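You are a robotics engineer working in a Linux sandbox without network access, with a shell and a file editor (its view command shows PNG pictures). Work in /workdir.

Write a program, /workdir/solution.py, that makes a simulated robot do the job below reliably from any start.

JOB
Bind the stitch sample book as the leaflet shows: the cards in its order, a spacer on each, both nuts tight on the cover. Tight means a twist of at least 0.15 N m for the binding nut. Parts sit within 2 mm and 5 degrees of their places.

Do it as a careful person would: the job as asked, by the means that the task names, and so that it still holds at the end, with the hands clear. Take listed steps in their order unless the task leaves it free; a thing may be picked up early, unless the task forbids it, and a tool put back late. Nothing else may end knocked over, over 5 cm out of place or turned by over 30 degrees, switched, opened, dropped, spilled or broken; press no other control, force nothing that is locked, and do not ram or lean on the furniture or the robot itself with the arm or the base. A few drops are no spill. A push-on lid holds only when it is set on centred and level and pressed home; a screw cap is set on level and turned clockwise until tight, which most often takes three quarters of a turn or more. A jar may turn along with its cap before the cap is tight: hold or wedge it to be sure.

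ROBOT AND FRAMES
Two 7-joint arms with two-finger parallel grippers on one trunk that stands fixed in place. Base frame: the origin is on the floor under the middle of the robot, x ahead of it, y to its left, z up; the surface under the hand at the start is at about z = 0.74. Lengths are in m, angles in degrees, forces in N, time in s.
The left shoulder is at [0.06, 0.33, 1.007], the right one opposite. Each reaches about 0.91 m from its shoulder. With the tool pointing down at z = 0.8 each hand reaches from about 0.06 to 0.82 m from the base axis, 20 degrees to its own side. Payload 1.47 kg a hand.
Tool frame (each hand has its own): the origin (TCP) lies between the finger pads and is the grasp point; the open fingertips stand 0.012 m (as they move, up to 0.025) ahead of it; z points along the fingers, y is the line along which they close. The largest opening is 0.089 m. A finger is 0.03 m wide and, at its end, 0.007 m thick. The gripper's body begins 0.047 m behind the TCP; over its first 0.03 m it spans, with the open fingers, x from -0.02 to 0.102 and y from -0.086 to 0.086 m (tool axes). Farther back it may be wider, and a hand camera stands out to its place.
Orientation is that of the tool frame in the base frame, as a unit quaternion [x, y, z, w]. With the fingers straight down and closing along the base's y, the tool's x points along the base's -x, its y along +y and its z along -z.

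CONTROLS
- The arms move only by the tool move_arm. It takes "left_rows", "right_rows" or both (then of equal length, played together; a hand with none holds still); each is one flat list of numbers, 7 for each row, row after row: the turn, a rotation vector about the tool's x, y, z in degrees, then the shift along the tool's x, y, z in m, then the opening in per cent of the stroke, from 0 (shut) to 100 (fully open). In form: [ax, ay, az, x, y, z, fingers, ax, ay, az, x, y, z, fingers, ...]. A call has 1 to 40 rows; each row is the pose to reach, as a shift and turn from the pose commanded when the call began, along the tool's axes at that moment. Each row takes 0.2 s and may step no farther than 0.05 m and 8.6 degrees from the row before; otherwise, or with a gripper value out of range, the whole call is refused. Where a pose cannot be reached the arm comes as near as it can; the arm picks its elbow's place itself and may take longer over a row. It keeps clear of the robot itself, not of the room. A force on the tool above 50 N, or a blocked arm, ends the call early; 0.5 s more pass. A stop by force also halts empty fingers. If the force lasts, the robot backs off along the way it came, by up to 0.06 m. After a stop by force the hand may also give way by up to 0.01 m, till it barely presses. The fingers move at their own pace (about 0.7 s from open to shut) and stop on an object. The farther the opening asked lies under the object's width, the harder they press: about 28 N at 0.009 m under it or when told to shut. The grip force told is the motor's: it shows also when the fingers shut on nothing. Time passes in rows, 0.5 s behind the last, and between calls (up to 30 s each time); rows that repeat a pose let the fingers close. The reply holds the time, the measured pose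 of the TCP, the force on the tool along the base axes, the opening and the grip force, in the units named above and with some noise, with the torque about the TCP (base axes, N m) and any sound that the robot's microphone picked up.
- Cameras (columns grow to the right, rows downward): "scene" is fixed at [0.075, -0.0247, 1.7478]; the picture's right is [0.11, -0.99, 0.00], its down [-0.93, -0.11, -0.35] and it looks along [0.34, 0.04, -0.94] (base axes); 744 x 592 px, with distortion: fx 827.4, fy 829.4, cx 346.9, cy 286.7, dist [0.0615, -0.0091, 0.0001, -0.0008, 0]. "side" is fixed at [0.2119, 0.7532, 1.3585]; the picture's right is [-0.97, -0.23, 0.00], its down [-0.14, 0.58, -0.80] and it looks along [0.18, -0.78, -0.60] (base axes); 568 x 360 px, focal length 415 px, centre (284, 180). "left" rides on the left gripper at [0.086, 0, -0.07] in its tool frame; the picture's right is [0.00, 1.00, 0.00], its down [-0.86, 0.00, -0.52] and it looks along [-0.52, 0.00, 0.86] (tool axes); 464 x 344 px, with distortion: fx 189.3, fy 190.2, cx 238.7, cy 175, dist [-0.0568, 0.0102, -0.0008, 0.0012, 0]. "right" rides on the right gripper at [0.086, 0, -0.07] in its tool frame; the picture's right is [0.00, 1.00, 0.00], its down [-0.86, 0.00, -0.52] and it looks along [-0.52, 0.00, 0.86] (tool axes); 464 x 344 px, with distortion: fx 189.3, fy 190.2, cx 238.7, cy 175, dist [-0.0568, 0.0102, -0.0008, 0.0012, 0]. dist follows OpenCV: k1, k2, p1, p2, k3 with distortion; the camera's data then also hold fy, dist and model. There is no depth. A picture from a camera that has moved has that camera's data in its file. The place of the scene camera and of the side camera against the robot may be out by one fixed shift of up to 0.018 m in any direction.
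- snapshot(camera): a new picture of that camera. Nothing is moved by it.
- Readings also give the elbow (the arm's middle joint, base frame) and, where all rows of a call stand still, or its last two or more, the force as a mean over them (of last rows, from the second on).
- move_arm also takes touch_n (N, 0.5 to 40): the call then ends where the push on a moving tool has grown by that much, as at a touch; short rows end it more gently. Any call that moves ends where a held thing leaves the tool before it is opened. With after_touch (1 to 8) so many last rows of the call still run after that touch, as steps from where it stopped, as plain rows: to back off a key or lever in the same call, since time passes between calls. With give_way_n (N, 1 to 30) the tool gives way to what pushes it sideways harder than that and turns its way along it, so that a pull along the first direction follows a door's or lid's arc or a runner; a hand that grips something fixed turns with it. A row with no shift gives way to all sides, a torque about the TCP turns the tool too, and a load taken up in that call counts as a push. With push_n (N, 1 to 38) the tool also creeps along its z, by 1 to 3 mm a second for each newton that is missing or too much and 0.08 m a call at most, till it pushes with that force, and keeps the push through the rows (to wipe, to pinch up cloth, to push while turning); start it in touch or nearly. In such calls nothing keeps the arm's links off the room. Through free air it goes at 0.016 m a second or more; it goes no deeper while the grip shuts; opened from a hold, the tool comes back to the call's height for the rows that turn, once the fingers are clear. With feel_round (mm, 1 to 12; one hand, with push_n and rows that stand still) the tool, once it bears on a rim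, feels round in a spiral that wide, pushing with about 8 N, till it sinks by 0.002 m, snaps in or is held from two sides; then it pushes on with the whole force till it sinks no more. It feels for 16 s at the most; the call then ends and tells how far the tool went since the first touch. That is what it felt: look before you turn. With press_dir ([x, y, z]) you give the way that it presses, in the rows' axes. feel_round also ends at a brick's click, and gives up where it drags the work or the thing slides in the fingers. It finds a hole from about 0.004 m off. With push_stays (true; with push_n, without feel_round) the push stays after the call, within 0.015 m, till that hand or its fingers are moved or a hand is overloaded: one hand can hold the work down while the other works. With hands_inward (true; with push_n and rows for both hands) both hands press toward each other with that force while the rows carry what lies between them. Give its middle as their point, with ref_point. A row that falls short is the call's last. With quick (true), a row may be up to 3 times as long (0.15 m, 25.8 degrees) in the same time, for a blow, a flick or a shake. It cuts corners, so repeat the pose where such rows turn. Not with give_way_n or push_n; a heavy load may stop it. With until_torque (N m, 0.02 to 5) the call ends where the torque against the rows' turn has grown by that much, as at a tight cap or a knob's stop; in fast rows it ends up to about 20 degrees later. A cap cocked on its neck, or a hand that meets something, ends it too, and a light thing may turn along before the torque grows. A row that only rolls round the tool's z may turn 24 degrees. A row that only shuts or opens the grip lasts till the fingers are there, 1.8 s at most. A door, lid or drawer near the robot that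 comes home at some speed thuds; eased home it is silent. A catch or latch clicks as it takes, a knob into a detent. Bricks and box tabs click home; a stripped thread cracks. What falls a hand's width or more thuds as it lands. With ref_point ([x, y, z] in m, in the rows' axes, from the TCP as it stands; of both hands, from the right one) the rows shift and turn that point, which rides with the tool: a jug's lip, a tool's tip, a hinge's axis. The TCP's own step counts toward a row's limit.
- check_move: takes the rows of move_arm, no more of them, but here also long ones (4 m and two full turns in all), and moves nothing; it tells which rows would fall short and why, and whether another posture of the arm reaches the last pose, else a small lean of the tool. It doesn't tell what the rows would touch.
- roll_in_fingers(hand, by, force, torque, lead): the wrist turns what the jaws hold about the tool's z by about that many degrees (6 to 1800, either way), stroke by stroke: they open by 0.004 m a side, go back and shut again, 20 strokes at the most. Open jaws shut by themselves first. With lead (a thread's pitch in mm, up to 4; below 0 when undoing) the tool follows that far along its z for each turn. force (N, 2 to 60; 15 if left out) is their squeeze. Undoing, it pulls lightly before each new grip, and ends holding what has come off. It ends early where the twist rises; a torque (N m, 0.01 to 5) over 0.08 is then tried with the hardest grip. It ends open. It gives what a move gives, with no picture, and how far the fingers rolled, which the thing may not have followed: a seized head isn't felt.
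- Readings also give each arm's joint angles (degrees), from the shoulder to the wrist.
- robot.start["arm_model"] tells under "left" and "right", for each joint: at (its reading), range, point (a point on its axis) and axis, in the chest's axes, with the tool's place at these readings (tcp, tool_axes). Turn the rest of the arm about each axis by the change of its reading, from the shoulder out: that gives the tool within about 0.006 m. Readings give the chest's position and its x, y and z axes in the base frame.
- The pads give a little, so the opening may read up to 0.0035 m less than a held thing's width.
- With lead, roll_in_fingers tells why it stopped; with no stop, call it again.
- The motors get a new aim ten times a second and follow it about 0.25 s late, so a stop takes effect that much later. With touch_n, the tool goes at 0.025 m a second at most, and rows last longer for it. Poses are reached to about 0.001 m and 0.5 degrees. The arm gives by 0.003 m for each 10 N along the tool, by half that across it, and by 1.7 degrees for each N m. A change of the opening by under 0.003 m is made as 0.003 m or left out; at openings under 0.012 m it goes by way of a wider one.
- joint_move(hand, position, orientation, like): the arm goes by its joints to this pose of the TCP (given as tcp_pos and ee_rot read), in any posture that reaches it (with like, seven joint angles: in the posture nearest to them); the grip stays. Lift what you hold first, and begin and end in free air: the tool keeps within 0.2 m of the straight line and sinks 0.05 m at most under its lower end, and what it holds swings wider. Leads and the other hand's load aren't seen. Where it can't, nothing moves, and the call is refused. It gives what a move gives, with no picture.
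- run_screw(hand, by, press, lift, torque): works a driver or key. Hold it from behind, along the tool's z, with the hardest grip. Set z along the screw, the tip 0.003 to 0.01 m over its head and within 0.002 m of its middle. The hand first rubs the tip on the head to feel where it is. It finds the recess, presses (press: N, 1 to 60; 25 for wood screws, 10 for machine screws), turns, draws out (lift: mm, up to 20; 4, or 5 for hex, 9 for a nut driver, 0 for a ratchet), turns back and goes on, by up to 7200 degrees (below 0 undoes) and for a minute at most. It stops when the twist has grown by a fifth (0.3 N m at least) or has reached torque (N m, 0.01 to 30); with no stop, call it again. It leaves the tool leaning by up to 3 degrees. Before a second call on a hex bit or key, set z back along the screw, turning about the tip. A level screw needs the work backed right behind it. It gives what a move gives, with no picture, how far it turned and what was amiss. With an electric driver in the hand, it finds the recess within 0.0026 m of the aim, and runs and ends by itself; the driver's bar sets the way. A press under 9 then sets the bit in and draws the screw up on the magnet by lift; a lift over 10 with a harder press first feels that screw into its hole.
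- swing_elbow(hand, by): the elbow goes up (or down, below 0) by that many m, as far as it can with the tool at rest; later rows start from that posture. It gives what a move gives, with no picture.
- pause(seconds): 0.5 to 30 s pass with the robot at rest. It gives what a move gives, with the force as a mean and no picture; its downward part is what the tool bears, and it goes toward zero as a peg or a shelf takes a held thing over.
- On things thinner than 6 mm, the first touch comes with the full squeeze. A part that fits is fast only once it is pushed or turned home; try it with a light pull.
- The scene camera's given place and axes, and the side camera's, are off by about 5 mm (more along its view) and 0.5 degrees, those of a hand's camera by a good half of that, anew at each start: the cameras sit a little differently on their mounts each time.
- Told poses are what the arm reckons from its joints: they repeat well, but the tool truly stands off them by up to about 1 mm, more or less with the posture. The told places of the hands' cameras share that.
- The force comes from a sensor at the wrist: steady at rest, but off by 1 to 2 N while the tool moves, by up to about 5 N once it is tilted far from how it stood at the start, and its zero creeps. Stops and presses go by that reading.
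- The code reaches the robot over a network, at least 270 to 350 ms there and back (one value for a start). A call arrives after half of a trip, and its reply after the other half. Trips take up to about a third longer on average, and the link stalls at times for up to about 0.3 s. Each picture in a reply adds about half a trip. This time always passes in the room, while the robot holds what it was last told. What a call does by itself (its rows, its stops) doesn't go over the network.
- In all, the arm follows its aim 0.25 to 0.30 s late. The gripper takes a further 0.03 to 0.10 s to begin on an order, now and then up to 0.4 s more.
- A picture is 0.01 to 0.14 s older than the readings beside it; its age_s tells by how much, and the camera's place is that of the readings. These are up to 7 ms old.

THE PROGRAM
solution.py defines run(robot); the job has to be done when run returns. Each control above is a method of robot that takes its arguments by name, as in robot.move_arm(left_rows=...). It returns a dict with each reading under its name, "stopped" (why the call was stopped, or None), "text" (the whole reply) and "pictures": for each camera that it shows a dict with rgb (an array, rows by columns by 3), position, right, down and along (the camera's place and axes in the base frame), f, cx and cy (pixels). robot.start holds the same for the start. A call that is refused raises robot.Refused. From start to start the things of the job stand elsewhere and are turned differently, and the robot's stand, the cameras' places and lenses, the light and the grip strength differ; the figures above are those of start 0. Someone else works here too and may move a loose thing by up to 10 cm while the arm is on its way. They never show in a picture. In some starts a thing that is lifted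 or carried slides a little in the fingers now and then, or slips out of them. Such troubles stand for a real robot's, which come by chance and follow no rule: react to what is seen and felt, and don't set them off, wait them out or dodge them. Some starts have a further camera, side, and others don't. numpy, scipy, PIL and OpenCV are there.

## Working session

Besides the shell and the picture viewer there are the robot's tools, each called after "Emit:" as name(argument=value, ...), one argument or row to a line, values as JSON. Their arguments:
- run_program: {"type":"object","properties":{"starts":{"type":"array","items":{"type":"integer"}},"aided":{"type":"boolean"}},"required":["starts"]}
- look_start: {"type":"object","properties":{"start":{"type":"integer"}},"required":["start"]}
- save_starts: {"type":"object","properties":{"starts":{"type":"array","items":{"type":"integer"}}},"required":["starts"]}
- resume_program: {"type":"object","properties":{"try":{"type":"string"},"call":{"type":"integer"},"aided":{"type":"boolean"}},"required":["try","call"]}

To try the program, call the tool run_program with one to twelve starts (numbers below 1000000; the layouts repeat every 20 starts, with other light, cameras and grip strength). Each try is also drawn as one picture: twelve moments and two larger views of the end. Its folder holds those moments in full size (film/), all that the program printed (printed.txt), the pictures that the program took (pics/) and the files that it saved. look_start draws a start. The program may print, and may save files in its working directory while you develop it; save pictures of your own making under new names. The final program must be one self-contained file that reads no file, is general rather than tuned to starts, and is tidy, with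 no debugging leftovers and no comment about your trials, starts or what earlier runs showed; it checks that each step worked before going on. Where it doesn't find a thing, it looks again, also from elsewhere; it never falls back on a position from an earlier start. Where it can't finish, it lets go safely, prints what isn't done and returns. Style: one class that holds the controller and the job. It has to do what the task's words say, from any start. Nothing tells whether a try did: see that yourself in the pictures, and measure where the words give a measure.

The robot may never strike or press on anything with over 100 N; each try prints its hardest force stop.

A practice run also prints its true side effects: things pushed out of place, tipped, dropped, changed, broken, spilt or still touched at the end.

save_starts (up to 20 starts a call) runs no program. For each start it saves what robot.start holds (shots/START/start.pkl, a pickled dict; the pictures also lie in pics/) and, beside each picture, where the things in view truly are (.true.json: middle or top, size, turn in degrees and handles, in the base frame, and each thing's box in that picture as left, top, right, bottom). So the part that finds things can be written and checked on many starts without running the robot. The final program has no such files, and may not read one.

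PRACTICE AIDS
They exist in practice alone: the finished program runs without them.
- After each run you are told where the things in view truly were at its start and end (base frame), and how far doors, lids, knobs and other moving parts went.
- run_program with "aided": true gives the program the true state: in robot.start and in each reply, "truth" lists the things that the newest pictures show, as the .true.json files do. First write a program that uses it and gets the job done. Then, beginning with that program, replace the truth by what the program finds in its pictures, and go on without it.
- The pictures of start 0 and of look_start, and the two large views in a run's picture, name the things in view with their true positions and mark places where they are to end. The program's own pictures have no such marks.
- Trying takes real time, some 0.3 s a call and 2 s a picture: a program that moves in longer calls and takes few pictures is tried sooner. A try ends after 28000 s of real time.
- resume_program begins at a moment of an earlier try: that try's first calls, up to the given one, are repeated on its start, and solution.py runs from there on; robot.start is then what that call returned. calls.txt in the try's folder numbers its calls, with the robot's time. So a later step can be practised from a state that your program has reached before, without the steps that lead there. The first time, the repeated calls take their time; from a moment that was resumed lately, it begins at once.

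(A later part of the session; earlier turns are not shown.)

```bash
cd /workdir; mkdir -p dev v; cat > dev/dump.py <<'E'
import pickle,json,glob,sys
import numpy as np
for i in range(20):
    s=pickle.load(open(f'shots/{i}/start.pkl','rb'))
    th={}
    for f in glob.glob(f'shots/{i}/pics/*.true.json'):
        for t in json.load(open(f))['things']:
            th[(t['name'],tuple(t['centre']))]=t
    print('==',i,list(s['pictures']),s['left_tcp_pos'],s['right_tcp_pos'],s['pictures']['scene']['position'],s['pictures']['scene']['rgb'].shape,s['pictures']['left']['rgb'].shape,s['pictures']['left']['f'])
    for k in sorted(th):
        t=th[k]; print('  ',t['name'],t['centre'],t['size'],t['yaw'],t['tilt'],t['foot_top_z'])
E
python3 dev/dump.py
```

```text
== 0 ['scene', 'right', 'left', 'side'] [0.4378, 0.1509, 1.0521] [0.5841, -0.2704, 0.9957] [ 0.075  -0.0247  1.7478] (592, 744, 3) (344, 464, 3) 189.3
   back cover [0.523, 0.01, 0.768] [0.154, 0.06, 0.044] -90.0 0 [0.746, 0.79]
   binding nut [0.335, -0.134, 0.752] [0.024, 0.024, 0.013] -99.0 0 [0.746, 0.759]
   binding nut [0.604, 0.235, 0.752] [0.024, 0.024, 0.013] -105.0 0 [0.746, 0.759]
   book parts board [0.448, 0.01, 0.747] [0.76, 0.32, 0.015] -90.0 0 [0.74, 0.755]
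   front cover [0.448, -0.275, 0.756] [0.15, 0.056, 0.003] -90.0 0 [0.755, 0.758]
   sample book leaflet [0.747, -0.022, 0.873] [0.42, 0.193, 0.265] -90.0 0 [0.74, 1.005]
   sample card [0.348, -0.275, 0.758] [0.15, 0.056, 0.006] -90.0 0 [0.755, 0.761]
   sample card [0.348, 0.295, 0.758] [0.15, 0.056, 0.006] -90.0 0 [0.755, 0.761]
   sample card [0.448, 0.295, 0.758] [0.15, 0.056, 0.006] -90.0 0 [0.755, 0.761]
   sample card [0.548, -0.275, 0.758] [0.15, 0.056, 0.006] -90.0 0 [0.755, 0.761]
   sample card [0.548, 0.295, 0.758] [0.15, 0.056, 0.006] -90.0 0 [0.755, 0.761]
   spacer strip [0.38, -0.1, 0.756] [0.15, 0.016, 0.003] 0.0 0 [0.755, 0.758]
   spacer strip [0.38, -0.045, 0.756] [0.15, 0.016, 0.003] 0.0 0 [0.755, 0.758]
   spacer strip [0.38, 0.01, 0.756] [0.15, 0.016, 0.003] 0.0 0 [0.755, 0.758]
   spacer strip [0.38, 0.065, 0.756] [0.15, 0.016, 0.003] 0.0 0 [0.755, 0.758]
   spacer strip [0.38, 0.12, 0.756] [0.15, 0.016, 0.003] 0.0 0 [0.755, 0.758]
== 1 ['scene', 'right', 'left', 'side'] [0.4456, 0.1248, 0.9831] [0.4347, -0.2914, 1.0025] [ 0.2612 -0.058   1.7812] (592, 744, 3) (344, 464, 3) 189.3
   back cover [0.523, -0.04, 0.768] [0.154, 0.06, 0.044] -90.0 0 [0.746, 0.79]
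   binding nut [0.541, -0.205, 0.752] [0.024, 0.024, 0.013] 87.0 0 [0.746, 0.759]
   binding nut [0.627, 0.071, 0.746] [0.024, 0.024, 0.013] 130.0 0 [0.74, 0.753]
   book parts board [0.448, -0.04, 0.747] [0.76, 0.32, 0.015] -90.0 0 [0.74, 0.755]
   front cover [0.448, -0.325, 0.756] [0.15, 0.056, 0.003] -90.0 0 [0.755, 0.758]
   sample book leaflet [0.769, 0.064, 0.873] [0.42, 0.193, 0.265] -88.0 0 [0.74, 1.005]
   sample card [0.348, -0.325, 0.758] [0.15, 0.056, 0.006] -90.0 0 [0.755, 0.761]
   sample card [0.348, 0.245, 0.758] [0.15, 0.056, 0.006] -90.0 0 [0.755, 0.761]
   sample card [0.448, 0.245, 0.758] [0.15, 0.056, 0.006] -90.0 0 [0.755, 0.761]
   sample card [0.548, -0.325, 0.758] [0.15, 0.056, 0.006] -90.0 0 [0.755, 0.761]
   sample card [0.548, 0.245, 0.758] [0.15, 0.056, 0.006] -90.0 0 [0.755, 0.761]
   spacer strip [0.38, -0.15, 0.756] [0.15, 0.016, 0.003] 0.0 0 [0.755, 0.758]
   spacer strip [0.38, -0.095, 0.756] [0.15, 0.016, 0.003] 0.0 0 [0.755, 0.758]
   spacer strip [0.38, -0.04, 0.756] [0.15, 0.016, 0.003] 0.0 0 [0.755, 0.758]
   spacer strip [0.38, 0.015, 0.756] [0.15, 0.016, 0.003] 0.0 0 [0.755, 0.758]
   spacer strip [0.38, 0.07, 0.756] [0.15, 0.016, 0.003] 0.0 0 [0.755, 0.758]
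== 2 ['scene', 'right', 'left', 'side'] [0.4588, 0.0605, 1.017] [0.4714, -0.3514, 1.0288] [0.1672 0.0386 1.7401] (592, 744, 3) (344, 464, 3) 189.3
   back cover [0.573, -0.09, 0.768] [0.154, 0.06, 0.044] -90.0 0 [0.746, 0.79]
   binding nut [0.398, -0.257, 0.752] [0.024, 0.024, 0.013] 63.0 0 [0.746, 0.759]
   binding nut [0.665, 0.117, 0.749] [0.024, 0.024, 0.013] 150.0 38 [0.734, 0.764]
   book parts board [0.498, -0.09, 0.747] [0.76, 0.32, 0.015] -90.0 0 [0.74, 0.755]
   front cover [0.498, -0.375, 0.756] [0.15, 0.056, 0.003] -90.0 0 [0.755, 0.758]
   sample book leaflet [0.821, -0.174, 0.873] [0.42, 0.193, 0.265] -91.0 0 [0.74, 1.005]
   sample card [0.398, -0.375, 0.758] [0.15, 0.056, 0.006] -90.0 0 [0.755, 0.761]
   sample card [0.398, 0.195, 0.758] [0.15, 0.056, 0.006] -90.0 0 [0.755, 0.761]
   sample card [0.498, 0.195, 0.758] [0.15, 0.056, 0.006] -90.0 0 [0.755, 0.761]
   sample card [0.598, -0.375, 0.758] [0.15, 0.056, 0.006] -90.0 0 [0.755, 0.761]
   sample card [0.598, 0.195, 0.758] [0.15, 0.056, 0.006] -90.0 0 [0.755, 0.761]
   spacer strip [0.43, -0.2, 0.756] [0.15, 0.016, 0.003] 0.0 0 [0.755, 0.758]
   spacer strip [0.43, -0.145, 0.756] [0.15, 0.016, 0.003] 0.0 0 [0.755, 0.758]
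   spacer strip [0.43, -0.09, 0.756] [0.15, 0.016, 0.003] 0.0 0 [0.755, 0.758]
   spacer strip [0.43, -0.035, 0.756] [0.15, 0.016, 0.003] 0.0 0 [0.755, 0.758]
   spacer strip [0.43, 0.02, 0.756] [0.15, 0.016, 0.003] 0.0 0 [0.755, 0.758]
== 3 ['scene', 'right', 'left', 'side'] [0.43, 0.1713, 1.07] [0.418, -0.199, 1.0685] [ 0.1514 -0.1443  2.1039] (592, 744, 3) (344, 464, 3) 189.3
   back cover [0.573, 0.01, 0.768] [0.154, 0.06, 0.044] -90.0 0 [0.746, 0.79]
   binding nut [0.345, -0.16, 0.752] [0.024, 0.024, 0.013] 28.0 0 [0.746, 0.759]
   binding nut [0.615, 0.172, 0.752] [0.024, 0.024, 0.013] 36.0 0 [0.746, 0.759]
   book parts board [0.498, 0.01, 0.747] [0.76, 0.32, 0.015] -90.0 0 [0.74, 0.755]
   front cover [0.498, -0.275, 0.756] [0.15, 0.056, 0.003] -90.0 0 [0.755, 0.758]
   sample card [0.398, -0.275, 0.758] [0.15, 0.056, 0.006] -90.0 0 [0.755, 0.761]
   sample card [0.398, 0.295, 0.758] [0.15, 0.056, 0.006] -90.0 0 [0.755, 0.761]
   sample card [0.498, 0.295, 0.758] [0.15, 0.056, 0.006] -90.0 0 [0.755, 0.761]
   sample card [0.598, -0.275, 0.758] [0.15, 0.056, 0.006] -90.0 0 [0.755, 0.761]
   sample card [0.598, 0.295, 0.758] [0.15, 0.056, 0.006] -90.0 0 [0.755, 0.761]
   spacer strip [0.43, -0.1, 0.756] [0.15, 0.016, 0.003] 0.0 0 [0.755, 0.758]
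   spacer strip [0.43, -0.045, 0.756] [0.15, 0.016, 0.003] 0.0 0 [0.755, 0.758]
   spacer strip [0.43, 0.01, 0.756] [0.15, 0.016, 0.003] 0.0 0 [0.755, 0.758]
   spacer strip [0.43, 0.065, 0.756] [0.15, 0.016, 0.003] 0.0 0 [0.755, 0.758]
   spacer strip [0.43, 0.12, 0.756] [0.15, 0.016, 0.003] 0.0 0 [0.755, 0.758]
== 4 ['scene', 'right', 'left', 'side'] [0.3887, 0.0488, 1.0483] [0.398, -0.4606, 1.0869] [1.1300e-02 1.0000e-04 2.0959e+00] (592, 744, 3) (344, 464, 3) 189.3
   back cover [0.473, -0.09, 0.768] [0.154, 0.06, 0.044] -90.0 0 [0.746, 0.79]
   binding nut [0.33, -0.27, 0.752] [0.024, 0.024, 0.013] 144.0 0 [0.746, 0.759]
   binding nut [0.566, 0.14, 0.747] [0.024, 0.024, 0.013] -35.0 9 [0.738, 0.756]
   book parts board [0.398, -0.09, 0.747] [0.76, 0.32, 0.015] -90.0 0 [0.74, 0.755]
   front cover [0.398, -0.375, 0.756] [0.15, 0.056, 0.003] -90.0 0 [0.755, 0.758]
   sample book leaflet [0.716, -0.14, 0.873] [0.42, 0.193, 0.265] -80.0 0 [0.74, 1.005]
   sample card [0.298, -0.375, 0.758] [0.15, 0.056, 0.006] -90.0 0 [0.755, 0.761]
   sample card [0.298, 0.195, 0.758] [0.15, 0.056, 0.006] -90.0 0 [0.755, 0.761]
   sample card [0.398, 0.195, 0.758] [0.15, 0.056, 0.006] -90.0 0 [0.755, 0.761]
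   sample card [0.498, -0.375, 0.758] [0.15, 0.056, 0.006] -90.0 0 [0.755, 0.761]
   sample card [0.498, 0.195, 0.758] [0.15, 0.056, 0.006] -90.0 0 [0.755, 0.761]
   spacer strip [0.33, -0.2, 0.756] [0.15, 0.016, 0.003] 0.0 0 [0.755, 0.758]
   spacer strip [0.33, -0.145, 0.756] [0.15, 0.016, 0.003] 0.0 0 [0.755, 0.758]
   spacer strip [0.33, -0.09, 0.756] [0.15, 0.016, 0.003] 0.0 0 [0.755, 0.758]
   spacer strip [0.33, -0.035, 0.756] [0.15, 0.016, 0.003] 0.0 0 [0.755, 0.758]
   spacer strip [0.33, 0.02, 0.756] [0.15, 0.016, 0.003] 0.0 0 [0.755, 0.758]
== 5 ['scene', 'right', 'left', 'side'] [0.521, 0.083, 1.054] [0.4654, -0.4401, 1.0458] [0.1263 0.04   1.7511] (592, 744, 3) (344, 464, 3) 189.3
   back cover [0.473, -0.09, 0.768] [0.154, 0.06, 0.044] -90.0 0 [0.746, 0.79]
   binding nut [0.434, -0.263, 0.752] [0.024, 0.024, 0.013] 118.0 0 [0.746, 0.759]
   binding nut [0.571, 0.112, 0.746] [0.024, 0.024, 0.013] -61.0 0 [0.74, 0.753]
   book parts board [0.398, -0.09, 0.747] [0.76, 0.32, 0.015] -90.0 0 [0.74, 0.755]
   front cover [0.398, -0.375, 0.756] [0.15, 0.056, 0.003] -90.0 0 [0.755, 0.758]
   sample book leaflet [0.72, -0.126, 0.873] [0.42, 0.193, 0.265] -95.0 0 [0.74, 1.005]
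   sample card [0.298, -0.375, 0.758] [0.15, 0.056, 0.006] -90.0 0 [0.755, 0.761]
   sample card [0.298, 0.195, 0.758] [0.15, 0.056, 0.006] -90.0 0 [0.755, 0.761]
   sample card [0.398, 0.195, 0.758] [0.15, 0.056, 0.006] -90.0 0 [0.755, 0.761]
   sample card [0.498, -0.375, 0.758] [0.15, 0.056, 0.006] -90.0 0 [0.755, 0.761]
   sample card [0.498, 0.195, 0.758] [0.15, 0.056, 0.006] -90.0 0 [0.755, 0.761]
   spacer strip [0.33, -0.2, 0.756] [0.15, 0.016, 0.003] 0.0 0 [0.755, 0.758]
   spacer strip [0.33, -0.145, 0.756] [0.15, 0.016, 0.003] 0.0 0 [0.755, 0.758]
   spacer strip [0.33, -0.09, 0.756] [0.15, 0.016, 0.003] 0.0 0 [0.755, 0.758]
   spacer strip [0.33, -0.035, 0.756] [0.15, 0.016, 0.003] 0.0 0 [0.755, 0.758]
   spacer strip [0.33, 0.02, 0.756] [0.15, 0.016, 0.003] 0.0 0 [0.755, 0.758]
== 6 ['scene', 'right', 'left', 'side'] [0.4604, 0.0454, 0.983] [0.4698, -0.443, 1.057] [ 0.0636 -0.0394  1.7211] (592, 744, 3) (344, 464, 3) 189.3
   back cover [0.523, -0.14, 0.768] [0.154, 0.06, 0.044] -90.0 0 [0.746, 0.79]
   binding nut [0.591, -0.265, 0.752] [0.024, 0.024, 0.013] 125.0 0 [0.746, 0.759]
   binding nut [0.614, -0.168, 0.749] [0.024, 0.024, 0.013] 149.0 42 [0.734, 0.765]
   book parts board [0.448, -0.14, 0.747] [0.76, 0.32, 0.015] -90.0 0 [0.74, 0.755]
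   front cover [0.448, -0.425, 0.756] [0.15, 0.056, 0.003] -90.0 0 [0.755, 0.758]
   sample book leaflet [0.765, -0.169, 0.873] [0.42, 0.193, 0.265] -82.0 0 [0.74, 1.005]
   sample card [0.348, -0.425, 0.758] [0.15, 0.056, 0.006] -90.0 0 [0.755, 0.761]
   sample card [0.348, 0.145, 0.758] [0.15, 0.056, 0.006] -90.0 0 [0.755, 0.761]
   sample card [0.448, 0.145, 0.758] [0.15, 0.056, 0.006] -90.0 0 [0.755, 0.761]
   sample card [0.548, -0.425, 0.758] [0.15, 0.056, 0.006] -90.0 0 [0.755, 0.761]
   sample card [0.548, 0.145, 0.758] [0.15, 0.056, 0.006] -90.0 0 [0.755, 0.761]
   spacer strip [0.38, -0.25, 0.756] [0.15, 0.016, 0.003] 0.0 0 [0.755, 0.758]
   spacer strip [0.38, -0.195, 0.756] [0.15, 0.016, 0.003] 0.0 0 [0.755, 0.758]
   spacer strip [0.38, -0.14, 0.756] [0.15, 0.016, 0.003] 0.0 0 [0.755, 0.758]
   spacer strip [0.38, -0.085, 0.756] [0.15, 0.016, 0.003] 0.0 0 [0.755, 0.758]
   spacer strip [0.38, -0.03, 0.756] [0.15, 0.016, 0.003] 0.0 0 [0.755, 0.758]
== 7 ['scene', 'right', 'left', 'side'] [0.4475, 0.1183, 1.0092] [0.4291, -0.3175, 1.0207] [0.1071 0.2941 2.0503] (592, 744, 3) (344, 464, 3) 189.3
   back cover [0.573, -0.04, 0.768] [0.154, 0.06, 0.044] -90.0 0 [0.746, 0.79]
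   binding nut [0.638, 0.103, 0.752] [0.024, 0.024, 0.013] 37.0 0 [0.746, 0.759]
   binding nut [0.646, -0.213, 0.752] [0.024, 0.024, 0.013] 67.0 0 [0.746, 0.759]
   book parts board [0.498, -0.04, 0.747] [0.76, 0.32, 0.015] -90.0 0 [0.74, 0.755]
   front cover [0.498, -0.325, 0.756] [0.15, 0.056, 0.003] -90.0 0 [0.755, 0.758]
   sample card [0.398, -0.325, 0.758] [0.15, 0.056, 0.006] -90.0 0 [0.755, 0.761]
   sample card [0.398, 0.245, 0.758] [0.15, 0.056, 0.006] -90.0 0 [0.755, 0.761]
   sample card [0.498, 0.245, 0.758] [0.15, 0.056, 0.006] -90.0 0 [0.755, 0.761]
   sample card [0.598, -0.325, 0.758] [0.15, 0.056, 0.006] -90.0 0 [0.755, 0.761]
   sample card [0.598, 0.245, 0.758] [0.15, 0.056, 0.006] -90.0 0 [0.755, 0.761]
   spacer strip [0.43, -0.15, 0.756] [0.15, 0.016, 0.003] 0.0 0 [0.755, 0.758]
   spacer strip [0.43, -0.095, 0.756] [0.15, 0.016, 0.003] 0.0 0 [0.755, 0.758]
   spacer strip [0.43, -0.04, 0.756] [0.15, 0.016, 0.003] 0.0 0 [0.755, 0.758]
   spacer strip [0.43, 0.015, 0.756] [0.15, 0.016, 0.003] 0.0 0 [0.755, 0.758]
   spacer strip [0.43, 0.07, 0.756] [0.15, 0.016, 0.003] 0.0 0 [0.755, 0.758]
== 8 ['scene', 'right', 'left', 'side'] [0.4821, 0.1176, 1.0207] [0.4083, -0.2178, 1.0544] [0.1843 0.0583 1.7504] (592, 744, 3) (344, 464, 3) 189.3
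   back cover [0.573, -0.04, 0.768] [0.154, 0.06, 0.044] -90.0 0 [0.746, 0.79]
   binding nut [0.324, -0.025, 0.746] [0.024, 0.024, 0.013] 64.0 0 [0.74, 0.753]
   binding nut [0.631, 0.108, 0.752] [0.024, 0.024, 0.013] 89.0 0 [0.746, 0.759]
   book parts board [0.498, -0.04, 0.747] [0.76, 0.32, 0.015] -90.0 0 [0.74, 0.755]
   front cover [0.498, -0.325, 0.756] [0.15, 0.056, 0.003] -90.0 0 [0.755, 0.758]
   sample book leaflet [0.808, -0.119, 0.873] [0.42, 0.193, 0.265] -93.0 0 [0.74, 1.005]
   sample card [0.398, -0.325, 0.758] [0.15, 0.056, 0.006] -90.0 0 [0.755, 0.761]
   sample card [0.398, 0.245, 0.758] [0.15, 0.056, 0.006] -90.0 0 [0.755, 0.761]
   sample card [0.498, 0.245, 0.758] [0.15, 0.056, 0.006] -90.0 0 [0.755, 0.761]
   sample card [0.598, -0.325, 0.758] [0.15, 0.056, 0.006] -90.0 0 [0.755, 0.761]
   sample card [0.598, 0.245, 0.758] [0.15, 0.056, 0.006] -90.0 0 [0.755, 0.761]
   spacer strip [0.43, -0.15, 0.756] [0.15, 0.016, 0.003] 0.0 0 [0.755, 0.758]
   spacer strip [0.43, -0.095, 0.756] [0.15, 0.016, 0.003] 0.0 0 [0.755, 0.758]
   spacer strip [0.43, -0.04, 0.756] [0.15, 0.016, 0.003] 0.0 0 [0.755, 0.758]
   spacer strip [0.43, 0.015, 0.756] [0.15, 0.016, 0.003] 0.0 0 [0.755, 0.758]
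   spacer strip [0.43, 0.07, 0.756] [0.15, 0.016, 0.003] 0.0 0 [0.755, 0.758]
== 9 ['scene', 'right', 'left', 'side'] [0.4404, 0.1422, 1.0379] [0.4857, -0.3431, 1.0284] [ 0.276  -0.1858  1.775 ] (592, 744, 3) (344, 464, 3) 189.3
   back cover [0.573, -0.04, 0.768] [0.154, 0.06, 0.044] -90.0 0 [0.746, 0.79]
   binding nut [0.56, -0.174, 0.752] [0.024, 0.024, 0.013] -80.0 0 [0.746, 0.759]
   binding nut [0.664, 0.172, 0.749] [0.024, 0.024, 0.013] 110.0 43 [0.734, 0.765]
   book parts board [0.498, -0.04, 0.747] [0.76, 0.32, 0.015] -90.0 0 [0.74, 0.755]
   front cover [0.498, -0.325, 0.756] [0.15, 0.056, 0.003] -90.0 0 [0.755, 0.758]
   sample card [0.398, -0.325, 0.758] [0.15, 0.056, 0.006] -90.0 0 [0.755, 0.761]
   sample card [0.398, 0.245, 0.758] [0.15, 0.056, 0.006] -90.0 0 [0.755, 0.761]
   sample card [0.498, 0.245, 0.758] [0.15, 0.056, 0.006] -90.0 0 [0.755, 0.761]
   sample card [0.598, -0.325, 0.758] [0.15, 0.056, 0.006] -90.0 0 [0.755, 0.761]
   sample card [0.598, 0.245, 0.758] [0.15, 0.056, 0.006] -90.0 0 [0.755, 0.761]
   spacer strip [0.43, -0.15, 0.756] [0.15, 0.016, 0.003] 0.0 0 [0.755, 0.758]
   spacer strip [0.43, -0.095, 0.756] [0.15, 0.016, 0.003] 0.0 0 [0.755, 0.758]
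   spacer strip [0.43, -0.04, 0.756] [0.15, 0.016, 0.003] 0.0 0 [0.755, 0.758]
   spacer strip [0.43, 0.015, 0.756] [0.15, 0.016, 0.003] 0.0 0 [0.755, 0.758]
   spacer strip [0.43, 0.07, 0.756] [0.15, 0.016, 0.003] 0.0 0 [0.755, 0.758]
== 10 ['scene', 'right', 'left', 'side'] [0.4236, 0.1856, 1.0844] [0.4116, -0.211, 1.0813] [ 0.0881 -0.0021  1.7369] (592, 744, 3) (344, 464, 3) 189.3
   back cover [0.523, 0.01, 0.768] [0.154, 0.06, 0.044] -90.0 0 [0.746, 0.79]
   binding nut [0.587, -0.142, 0.752] [0.024, 0.024, 0.013] 41.0 0 [0.746, 0.759]
   binding nut [0.619, 0.073, 0.747] [0.024, 0.024, 0.013] 120.0 7 [0.739, 0.756]
   book parts board [0.448, 0.01, 0.747] [0.76, 0.32, 0.015] -90.0 0 [0.74, 0.755]
   front cover [0.448, -0.275, 0.756] [0.15, 0.056, 0.003] -90.0 0 [0.755, 0.758]
   sample card [0.348, -0.275, 0.758] [0.15, 0.056, 0.006] -90.0 0 [0.755, 0.761]
   sample card [0.348, 0.295, 0.758] [0.15, 0.056, 0.006] -90.0 0 [0.755, 0.761]
   sample card [0.448, 0.295, 0.758] [0.15, 0.056, 0.006] -90.0 0 [0.755, 0.761]
   sample card [0.548, -0.275, 0.758] [0.15, 0.056, 0.006] -90.0 0 [0.755, 0.761]
   sample card [0.548, 0.295, 0.758] [0.15, 0.056, 0.006] -90.0 0 [0.755, 0.761]
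   spacer strip [0.38, -0.1, 0.756] [0.15, 0.016, 0.003] 0.0 0 [0.755, 0.758]
   spacer strip [0.38, -0.045, 0.756] [0.15, 0.016, 0.003] 0.0 0 [0.755, 0.758]
   spacer strip [0.38, 0.01, 0.756] [0.15, 0.016, 0.003] 0.0 0 [0.755, 0.758]
   spacer strip [0.38, 0.065, 0.756] [0.15, 0.016, 0.003] 0.0 0 [0.755, 0.758]
   spacer strip [0.38, 0.12, 0.756] [0.15, 0.016, 0.003] 0.0 0 [0.755, 0.758]
== 11 ['scene', 'right', 'left', 'side'] [0.3854, 0.0733, 1.0674] [0.3728, -0.2738, 1.0823] [0.0624 0.155  2.0886] (592, 744, 3) (344, 464, 3) 189.3
   back cover [0.523, -0.04, 0.768] [0.154, 0.06, 0.044] -90.0 0 [0.746, 0.79]
   binding nut [0.591, -0.217, 0.752] [0.024, 0.024, 0.013] 46.0 0 [0.746, 0.759]
   binding nut [0.622, 0.147, 0.746] [0.024, 0.024, 0.013] 120.0 0 [0.74, 0.753]
   book parts board [0.448, -0.04, 0.747] [0.76, 0.32, 0.015] -90.0 0 [0.74, 0.755]
   front cover [0.448, -0.325, 0.756] [0.15, 0.056, 0.003] -90.0 0 [0.755, 0.758]
   sample card [0.348, -0.325, 0.758] [0.15, 0.056, 0.006] -90.0 0 [0.755, 0.761]
   sample card [0.348, 0.245, 0.758] [0.15, 0.056, 0.006] -90.0 0 [0.755, 0.761]
   sample card [0.448, 0.245, 0.758] [0.15, 0.056, 0.006] -90.0 0 [0.755, 0.761]
   sample card [0.548, -0.325, 0.758] [0.15, 0.056, 0.006] -90.0 0 [0.755, 0.761]
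   sample card [0.548, 0.245, 0.758] [0.15, 0.056, 0.006] -90.0 0 [0.755, 0.761]
   spacer strip [0.38, -0.15, 0.756] [0.15, 0.016, 0.003] 0.0 0 [0.755, 0.758]
   spacer strip [0.38, -0.095, 0.756] [0.15, 0.016, 0.003] 0.0 0 [0.755, 0.758]
   spacer strip [0.38, -0.04, 0.756] [0.15, 0.016, 0.003] 0.0 0 [0.755, 0.758]
   spacer strip [0.38, 0.015, 0.756] [0.15, 0.016, 0.003] 0.0 0 [0.755, 0.758]
   spacer strip [0.38, 0.07, 0.756] [0.15, 0.016, 0.003] 0.0 0 [0.755, 0.758]
== 12 ['scene', 'right', 'left', 'side'] [0.444, 0.131, 1.0378] [0.4625, -0.2458, 0.9817] [0.5476 0.0855 1.7871] (592, 744, 3) (344, 464, 3) 189.3
   back cover [0.573, 0.01, 0.768] [0.154, 0.06, 0.044] -90.0 0 [0.746, 0.79]
   binding nut [0.641, -0.159, 0.752] [0.024, 0.024, 0.013] 105.0 0 [0.746, 0.759]
   binding nut [0.652, 0.027, 0.752] [0.024, 0.024, 0.013] -78.0 0 [0.746, 0.759]
   book parts board [0.498, 0.01, 0.747] [0.76, 0.32, 0.015] -90.0 0 [0.74, 0.755]
   front cover [0.498, -0.275, 0.756] [0.15, 0.056, 0.003] -90.0 0 [0.755, 0.758]
   sample book leaflet [0.796, 0.077, 0.873] [0.42, 0.193, 0.265] -87.0 0 [0.74, 1.005]
   sample card [0.398, -0.275, 0.758] [0.15, 0.056, 0.006] -90.0 0 [0.755, 0.761]
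   sample card [0.398, 0.295, 0.758] [0.15, 0.056, 0.006] -90.0 0 [0.755, 0.761]
   sample card [0.498, 0.295, 0.758] [0.15, 0.056, 0.006] -90.0 0 [0.755, 0.761]
   sample card [0.598, -0.275, 0.758] [0.15, 0.056, 0.006] -90.0 0 [0.755, 0.761]
   sample card [0.598, 0.295, 0.758] [0.15, 0.056, 0.006] -90.0 0 [0.755, 0.761]
   spacer strip [0.43, -0.1, 0.756] [0.15, 0.016, 0.003] 0.0 0 [0.755, 0.758]
   spacer strip [0.43, -0.045, 0.756] [0.15, 0.016, 0.003] 0.0 0 [0.755, 0.758]
   spacer strip [0.43, 0.01, 0.756] [0.15, 0.016, 0.003] 0.0 0 [0.755, 0.758]
   spacer strip [0.43, 0.065, 0.756] [0.15, 0.016, 0.003] 0.0 0 [0.755, 0.758]
   spacer strip [0.43, 0.12, 0.756] [0.15, 0.016, 0.003] 0.0 0 [0.755, 0.758]
== 13 ['scene', 'right', 'left', 'side'] [0.4647, 0.2638, 0.9818] [0.4369, -0.1529, 1.0637] [0.1901 0.0506 1.777 ] (592, 744, 3) (344, 464, 3) 189.3
   back cover [0.473, 0.06, 0.768] [0.154, 0.06, 0.044] -90.0 0 [0.746, 0.79]
   binding nut [0.523, -0.104, 0.752] [0.024, 0.024, 0.013] -172.0 0 [0.746, 0.759]
   binding nut [0.596, 0.272, 0.746] [0.024, 0.024, 0.013] -10.0 0 [0.74, 0.753]
   book parts board [0.398, 0.06, 0.747] [0.76, 0.32, 0.015] -90.0 0 [0.74, 0.755]
   front cover [0.398, -0.225, 0.756] [0.15, 0.056, 0.003] -90.0 0 [0.755, 0.758]
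   sample book leaflet [0.722, 0.018, 0.873] [0.42, 0.193, 0.265] -88.0 0 [0.74, 1.005]
   sample card [0.298, -0.225, 0.758] [0.15, 0.056, 0.006] -90.0 0 [0.755, 0.761]
   sample card [0.298, 0.345, 0.758] [0.15, 0.056, 0.006] -90.0 0 [0.755, 0.761]
   sample card [0.398, 0.345, 0.758] [0.15, 0.056, 0.006] -90.0 0 [0.755, 0.761]
   sample card [0.498, -0.225, 0.758] [0.15, 0.056, 0.006] -90.0 0 [0.755, 0.761]
   sample card [0.498, 0.345, 0.758] [0.15, 0.056, 0.006] -90.0 0 [0.755, 0.761]
   spacer strip [0.33, -0.05, 0.756] [0.15, 0.016, 0.003] 0.0 0 [0.755, 0.758]
   spacer strip [0.33, 0.005, 0.756] [0.15, 0.016, 0.003] 0.0 0 [0.755, 0.758]
   spacer strip [0.33, 0.06, 0.756] [0.15, 0.016, 0.003] 0.0 0 [0.755, 0.758]
   spacer strip [0.33, 0.115, 0.756] [0.15, 0.016, 0.003] 0.0 0 [0.755, 0.758]
   spacer strip [0.33, 0.17, 0.756] [0.15, 0.016, 0.003] 0.0 0 [0.755, 0.758]
== 14 ['scene', 'right', 'left', 'side'] [0.4944, -0.005, 1.0653] [0.4306, -0.3154, 1.0536] [ 0.6872 -0.0469  1.7649] (592, 744, 3) (344, 464, 3) 189.3
   back cover [0.623, -0.14, 0.768] [0.154, 0.06, 0.044] -90.0 0 [0.746, 0.79]
   binding nut [0.647, -0.012, 0.752] [0.024, 0.024, 0.013] -56.0 0 [0.746, 0.759]
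   binding nut [0.657, -0.283, 0.752] [0.024, 0.024, 0.013] 30.0 0 [0.746, 0.759]
   book parts board [0.548, -0.14, 0.747] [0.76, 0.32, 0.015] -90.0 0 [0.74, 0.755]
   front cover [0.548, -0.425, 0.756] [0.15, 0.056, 0.003] -90.0 0 [0.755, 0.758]
   sample card [0.448, -0.425, 0.758] [0.15, 0.056, 0.006] -90.0 0 [0.755, 0.761]
   sample card [0.448, 0.145, 0.758] [0.15, 0.056, 0.006] -90.0 0 [0.755, 0.761]
   sample card [0.548, 0.145, 0.758] [0.15, 0.056, 0.006] -90.0 0 [0.755, 0.761]
   sample card [0.648, -0.425, 0.758] [0.15, 0.056, 0.006] -90.0 0 [0.755, 0.761]
   sample card [0.648, 0.145, 0.758] [0.15, 0.056, 0.006] -90.0 0 [0.755, 0.761]
   spacer strip [0.48, -0.25, 0.756] [0.15, 0.016, 0.003] 0.0 0 [0.755, 0.758]
   spacer strip [0.48, -0.195, 0.756] [0.15, 0.016, 0.003] 0.0 0 [0.755, 0.758]
   spacer strip [0.48, -0.14, 0.756] [0.15, 0.016, 0.003] 0.0 0 [0.755, 0.758]
   spacer strip [0.48, -0.085, 0.756] [0.15, 0.016, 0.003] 0.0 0 [0.755, 0.758]
   spacer strip [0.48, -0.03, 0.756] [0.15, 0.016, 0.003] 0.0 0 [0.755, 0.758]
== 15 ['scene', 'right', 'left', 'side'] [0.4983, 0.0842, 1.0042] [0.4778, -0.3415, 1.0029] [-0.0873  0.0561  2.0636] (592, 744, 3) (344, 464, 3) 189.3
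   back cover [0.473, -0.04, 0.768] [0.154, 0.06, 0.044] -90.0 0 [0.746, 0.79]
   binding nut [0.568, -0.143, 0.747] [0.024, 0.024, 0.013] 78.0 7 [0.739, 0.756]
   binding nut [0.588, -0.023, 0.746] [0.024, 0.024, 0.013] 124.0 0 [0.74, 0.753]
   book parts board [0.398, -0.04, 0.747] [0.76, 0.32, 0.015] -90.0 0 [0.74, 0.755]
   front cover [0.398, -0.325, 0.756] [0.15, 0.056, 0.003] -90.0 0 [0.755, 0.758]
   sample book leaflet [0.718, -0.04, 0.873] [0.42, 0.193, 0.265] -90.0 0 [0.74, 1.005]
   sample card [0.298, -0.325, 0.758] [0.15, 0.056, 0.006] -90.0 0 [0.755, 0.761]
   sample card [0.298, 0.245, 0.758] [0.15, 0.056, 0.006] -90.0 0 [0.755, 0.761]
   sample card [0.398, 0.245, 0.758] [0.15, 0.056, 0.006] -90.0 0 [0.755, 0.761]
   sample card [0.498, -0.325, 0.758] [0.15, 0.056, 0.006] -90.0 0 [0.755, 0.761]
   sample card [0.498, 0.245, 0.758] [0.15, 0.056, 0.006] -90.0 0 [0.755, 0.761]
   spacer strip [0.33, -0.15, 0.756] [0.15, 0.016, 0.003] 0.0 0 [0.755, 0.758]
   spacer strip [0.33, -0.095, 0.756] [0.15, 0.016, 0.003] 0.0 0 [0.755, 0.758]
   spacer strip [0.33, -0.04, 0.756] [0.15, 0.016, 0.003] 0.0 0 [0.755, 0.758]
   spacer strip [0.33, 0.015, 0.756] [0.15, 0.016, 0.003] 0.0 0 [0.755, 0.758]
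   spacer strip [0.33, 0.07, 0.756] [0.15, 0.016, 0.003] 0.0 0 [0.755, 0.758]
== 16 ['scene', 'right', 'left', 'side'] [0.4626, 0.0042, 1.0273] [0.4511, -0.4478, 1.0509] [ 0.2267 -0.2222  1.7764] (592, 744, 3) (344, 464, 3) 189.3
   back cover [0.523, -0.09, 0.768] [0.154, 0.06, 0.044] -90.0 0 [0.746, 0.79]
   binding nut [0.483, -0.234, 0.752] [0.024, 0.024, 0.013] -107.0 0 [0.746, 0.759]
   binding nut [0.592, -0.075, 0.752] [0.024, 0.024, 0.013] -163.0 0 [0.746, 0.759]
   book parts board [0.448, -0.09, 0.747] [0.76, 0.32, 0.015] -90.0 0 [0.74, 0.755]
   front cover [0.448, -0.375, 0.756] [0.15, 0.056, 0.003] -90.0 0 [0.755, 0.758]
   sample book leaflet [0.771, -0.101, 0.873] [0.42, 0.193, 0.265] -100.0 0 [0.74, 1.005]
   sample card [0.348, -0.375, 0.758] [0.15, 0.056, 0.006] -90.0 0 [0.755, 0.761]
   sample card [0.348, 0.195, 0.758] [0.15, 0.056, 0.006] -90.0 0 [0.755, 0.761]
   sample card [0.448, 0.195, 0.758] [0.15, 0.056, 0.006] -90.0 0 [0.755, 0.761]
   sample card [0.548, -0.375, 0.758] [0.15, 0.056, 0.006] -90.0 0 [0.755, 0.761]
   sample card [0.548, 0.195, 0.758] [0.15, 0.056, 0.006] -90.0 0 [0.755, 0.761]
   spacer strip [0.38, -0.2, 0.756] [0.15, 0.016, 0.003] 0.0 0 [0.755, 0.758]
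   spacer strip [0.38, -0.145, 0.756] [0.15, 0.016, 0.003] 0.0 0 [0.755, 0.758]
   spacer strip [0.38, -0.09, 0.756] [0.15, 0.016, 0.003] 0.0 0 [0.755, 0.758]
   spacer strip [0.38, -0.035, 0.756] [0.15, 0.016, 0.003] 0.0 0 [0.755, 0.758]
   spacer strip [0.38, 0.02, 0.756] [0.15, 0.016, 0.003] 0.0 0 [0.755, 0.758]
== 17 ['scene', 'right', 'left', 'side'] [0.4179, 0.1988, 1.0461] [0.4316, -0.1679, 1.018] [ 6.1750e-01 -1.1000e-03  1.7775e+00] (592, 744, 3) (344, 464, 3) 189.3
   back cover [0.623, 0.06, 0.768] [0.154, 0.06, 0.044] -90.0 0 [0.746, 0.79]
   binding nut [0.692, 0.071, 0.752] [0.024, 0.024, 0.013] 116.0 0 [0.746, 0.759]
   binding nut [0.734, -0.153, 0.746] [0.024, 0.024, 0.013] 103.0 0 [0.74, 0.753]
   book parts board [0.548, 0.06, 0.747] [0.76, 0.32, 0.015] -90.0 0 [0.74, 0.755]
   front cover [0.548, -0.225, 0.756] [0.15, 0.056, 0.003] -90.0 0 [0.755, 0.758]
   sample card [0.448, -0.225, 0.758] [0.15, 0.056, 0.006] -90.0 0 [0.755, 0.761]
   sample card [0.448, 0.345, 0.758] [0.15, 0.056, 0.006] -90.0 0 [0.755, 0.761]
   sample card [0.548, 0.345, 0.758] [0.15, 0.056, 0.006] -90.0 0 [0.755, 0.761]
   sample card [0.648, -0.225, 0.758] [0.15, 0.056, 0.006] -90.0 0 [0.755, 0.761]
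   sample card [0.648, 0.345, 0.758] [0.15, 0.056, 0.006] -90.0 0 [0.755, 0.761]
   spacer strip [0.48, -0.05, 0.756] [0.15, 0.016, 0.003] 0.0 0 [0.755, 0.758]
   spacer strip [0.48, 0.005, 0.756] [0.15, 0.016, 0.003] 0.0 0 [0.755, 0.758]
   spacer strip [0.48, 0.06, 0.756] [0.15, 0.016, 0.003] 0.0 0 [0.755, 0.758]
   spacer strip [0.48, 0.115, 0.756] [0.15, 0.016, 0.003] 0.0 0 [0.755, 0.758]
   spacer strip [0.48, 0.17, 0.756] [0.15, 0.016, 0.003] 0.0 0 [0.755, 0.758]
== 18 ['scene', 'right', 'left', 'side'] [0.4397, 0.143, 1.0142] [0.4043, -0.2253, 1.0898] [0.6271 0.0316 1.7794] (592, 744, 3) (344, 464, 3) 189.3
   back cover [0.623, 0.01, 0.768] [0.154, 0.06, 0.044] -90.0 0 [0.746, 0.79]
   binding nut [0.679, -0.161, 0.752] [0.024, 0.024, 0.013] -21.0 0 [0.746, 0.759]
   binding nut [0.714, 0.033, 0.75] [0.024, 0.024, 0.013] -117.0 46 [0.734, 0.766]
   book parts board [0.548, 0.01, 0.747] [0.76, 0.32, 0.015] -90.0 0 [0.74, 0.755]
   front cover [0.548, -0.275, 0.756] [0.15, 0.056, 0.003] -90.0 0 [0.755, 0.758]
   sample card [0.448, -0.275, 0.758] [0.15, 0.056, 0.006] -90.0 0 [0.755, 0.761]
   sample card [0.448, 0.295, 0.758] [0.15, 0.056, 0.006] -90.0 0 [0.755, 0.761]
   sample card [0.548, 0.295, 0.758] [0.15, 0.056, 0.006] -90.0 0 [0.755, 0.761]
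   sample card [0.648, -0.275, 0.758] [0.15, 0.056, 0.006] -90.0 0 [0.755, 0.761]
   sample card [0.648, 0.295, 0.758] [0.15, 0.056, 0.006] -90.0 0 [0.755, 0.761]
   spacer strip [0.48, -0.1, 0.756] [0.15, 0.016, 0.003] 0.0 0 [0.755, 0.758]
   spacer strip [0.48, -0.045, 0.756] [0.15, 0.016, 0.003] 0.0 0 [0.755, 0.758]
   spacer strip [0.48, 0.01, 0.756] [0.15, 0.016, 0.003] 0.0 0 [0.755, 0.758]
   spacer strip [0.48, 0.065, 0.756] [0.15, 0.016, 0.003] 0.0 0 [0.755, 0.758]
   spacer strip [0.48, 0.12, 0.756] [0.15, 0.016, 0.003] 0.0 0 [0.755, 0.758]
== 19 ['scene', 'right', 'left', 'side'] [0.4625, -0.0202, 1.0119] [0.4134, -0.402, 1.0902] [ 0.1947 -0.2135  1.7794] (592, 744, 3) (344, 464, 3) 189.3
   back cover [0.473, -0.14, 0.768] [0.154, 0.06, 0.044] -90.0 0 [0.746, 0.79]
   binding nut [0.385, -0.285, 0.752] [0.024, 0.024, 0.013] -8.0 0 [0.746, 0.759]
   binding nut [0.553, -0.055, 0.752] [0.024, 0.024, 0.013] -15.0 0 [0.746, 0.759]
   book parts board [0.398, -0.14, 0.747] [0.76, 0.32, 0.015] -90.0 0 [0.74, 0.755]
   front cover [0.398, -0.425, 0.756] [0.15, 0.056, 0.003] -90.0 0 [0.755, 0.758]
   sample book leaflet [0.71, -0.154, 0.873] [0.42, 0.193, 0.265] -96.0 0 [0.74, 1.005]
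   sample card [0.298, -0.425, 0.758] [0.15, 0.056, 0.006] -90.0 0 [0.755, 0.761]
   sample card [0.298, 0.145, 0.758] [0.15, 0.056, 0.006] -90.0 0 [0.755, 0.761]
   sample card [0.398, 0.145, 0.758] [0.15, 0.056, 0.006] -90.0 0 [0.755, 0.761]
   sample card [0.498, -0.425, 0.758] [0.15, 0.056, 0.006] -90.0 0 [0.755, 0.761]
   sample card [0.498, 0.145, 0.758] [0.15, 0.056, 0.006] -90.0 0 [0.755, 0.761]
   spacer strip [0.33, -0.25, 0.756] [0.15, 0.016, 0.003] 0.0 0 [0.755, 0.758]
   spacer strip [0.33, -0.195, 0.756] [0.15, 0.016, 0.003] 0.0 0 [0.755, 0.758]
   spacer strip [0.33, -0.14, 0.756] [0.15, 0.016, 0.003] 0.0 0 [0.755, 0.758]
   spacer strip [0.33, -0.085, 0.756] [0.15, 0.016, 0.003] 0.0 0 [0.755, 0.758]
   spacer strip [0.33, -0.03, 0.756] [0.15, 0.016, 0.003] 0.0 0 [0.755, 0.758]
```

```bash
cd /workdir; cat > dev/mont.py <<'E'
import pickle,cv2,numpy as np
for cam,n,cols in (('scene',6,3),('side',9,3)):
    ims=[]
    for i in range(20):
        s=pickle.load(open(f'shots/{i}/start.pkl','rb'))
        im=s['pictures'][cam]['rgb'][...,::-1].copy()
        cv2.putText(im,str(i),(5,25),0,0.9,(0,255,255),2)
        ims.append(im)
    for k in range(0,20,n):
        g=ims[k:k+n]
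        while len(g)<n: g.append(np.zeros_like(ims[0]))
        cv2.imwrite(f'v/m_{cam}_{k}.png',np.vstack([np.hstack(g[j:j+cols]) for j in range(0,n,cols)]))
E
python3 dev/mont.py; ls v
```

```text
m_scene_0.png
m_scene_12.png
m_scene_18.png
m_scene_6.png
m_side_0.png
m_side_18.png
m_side_9.png
```

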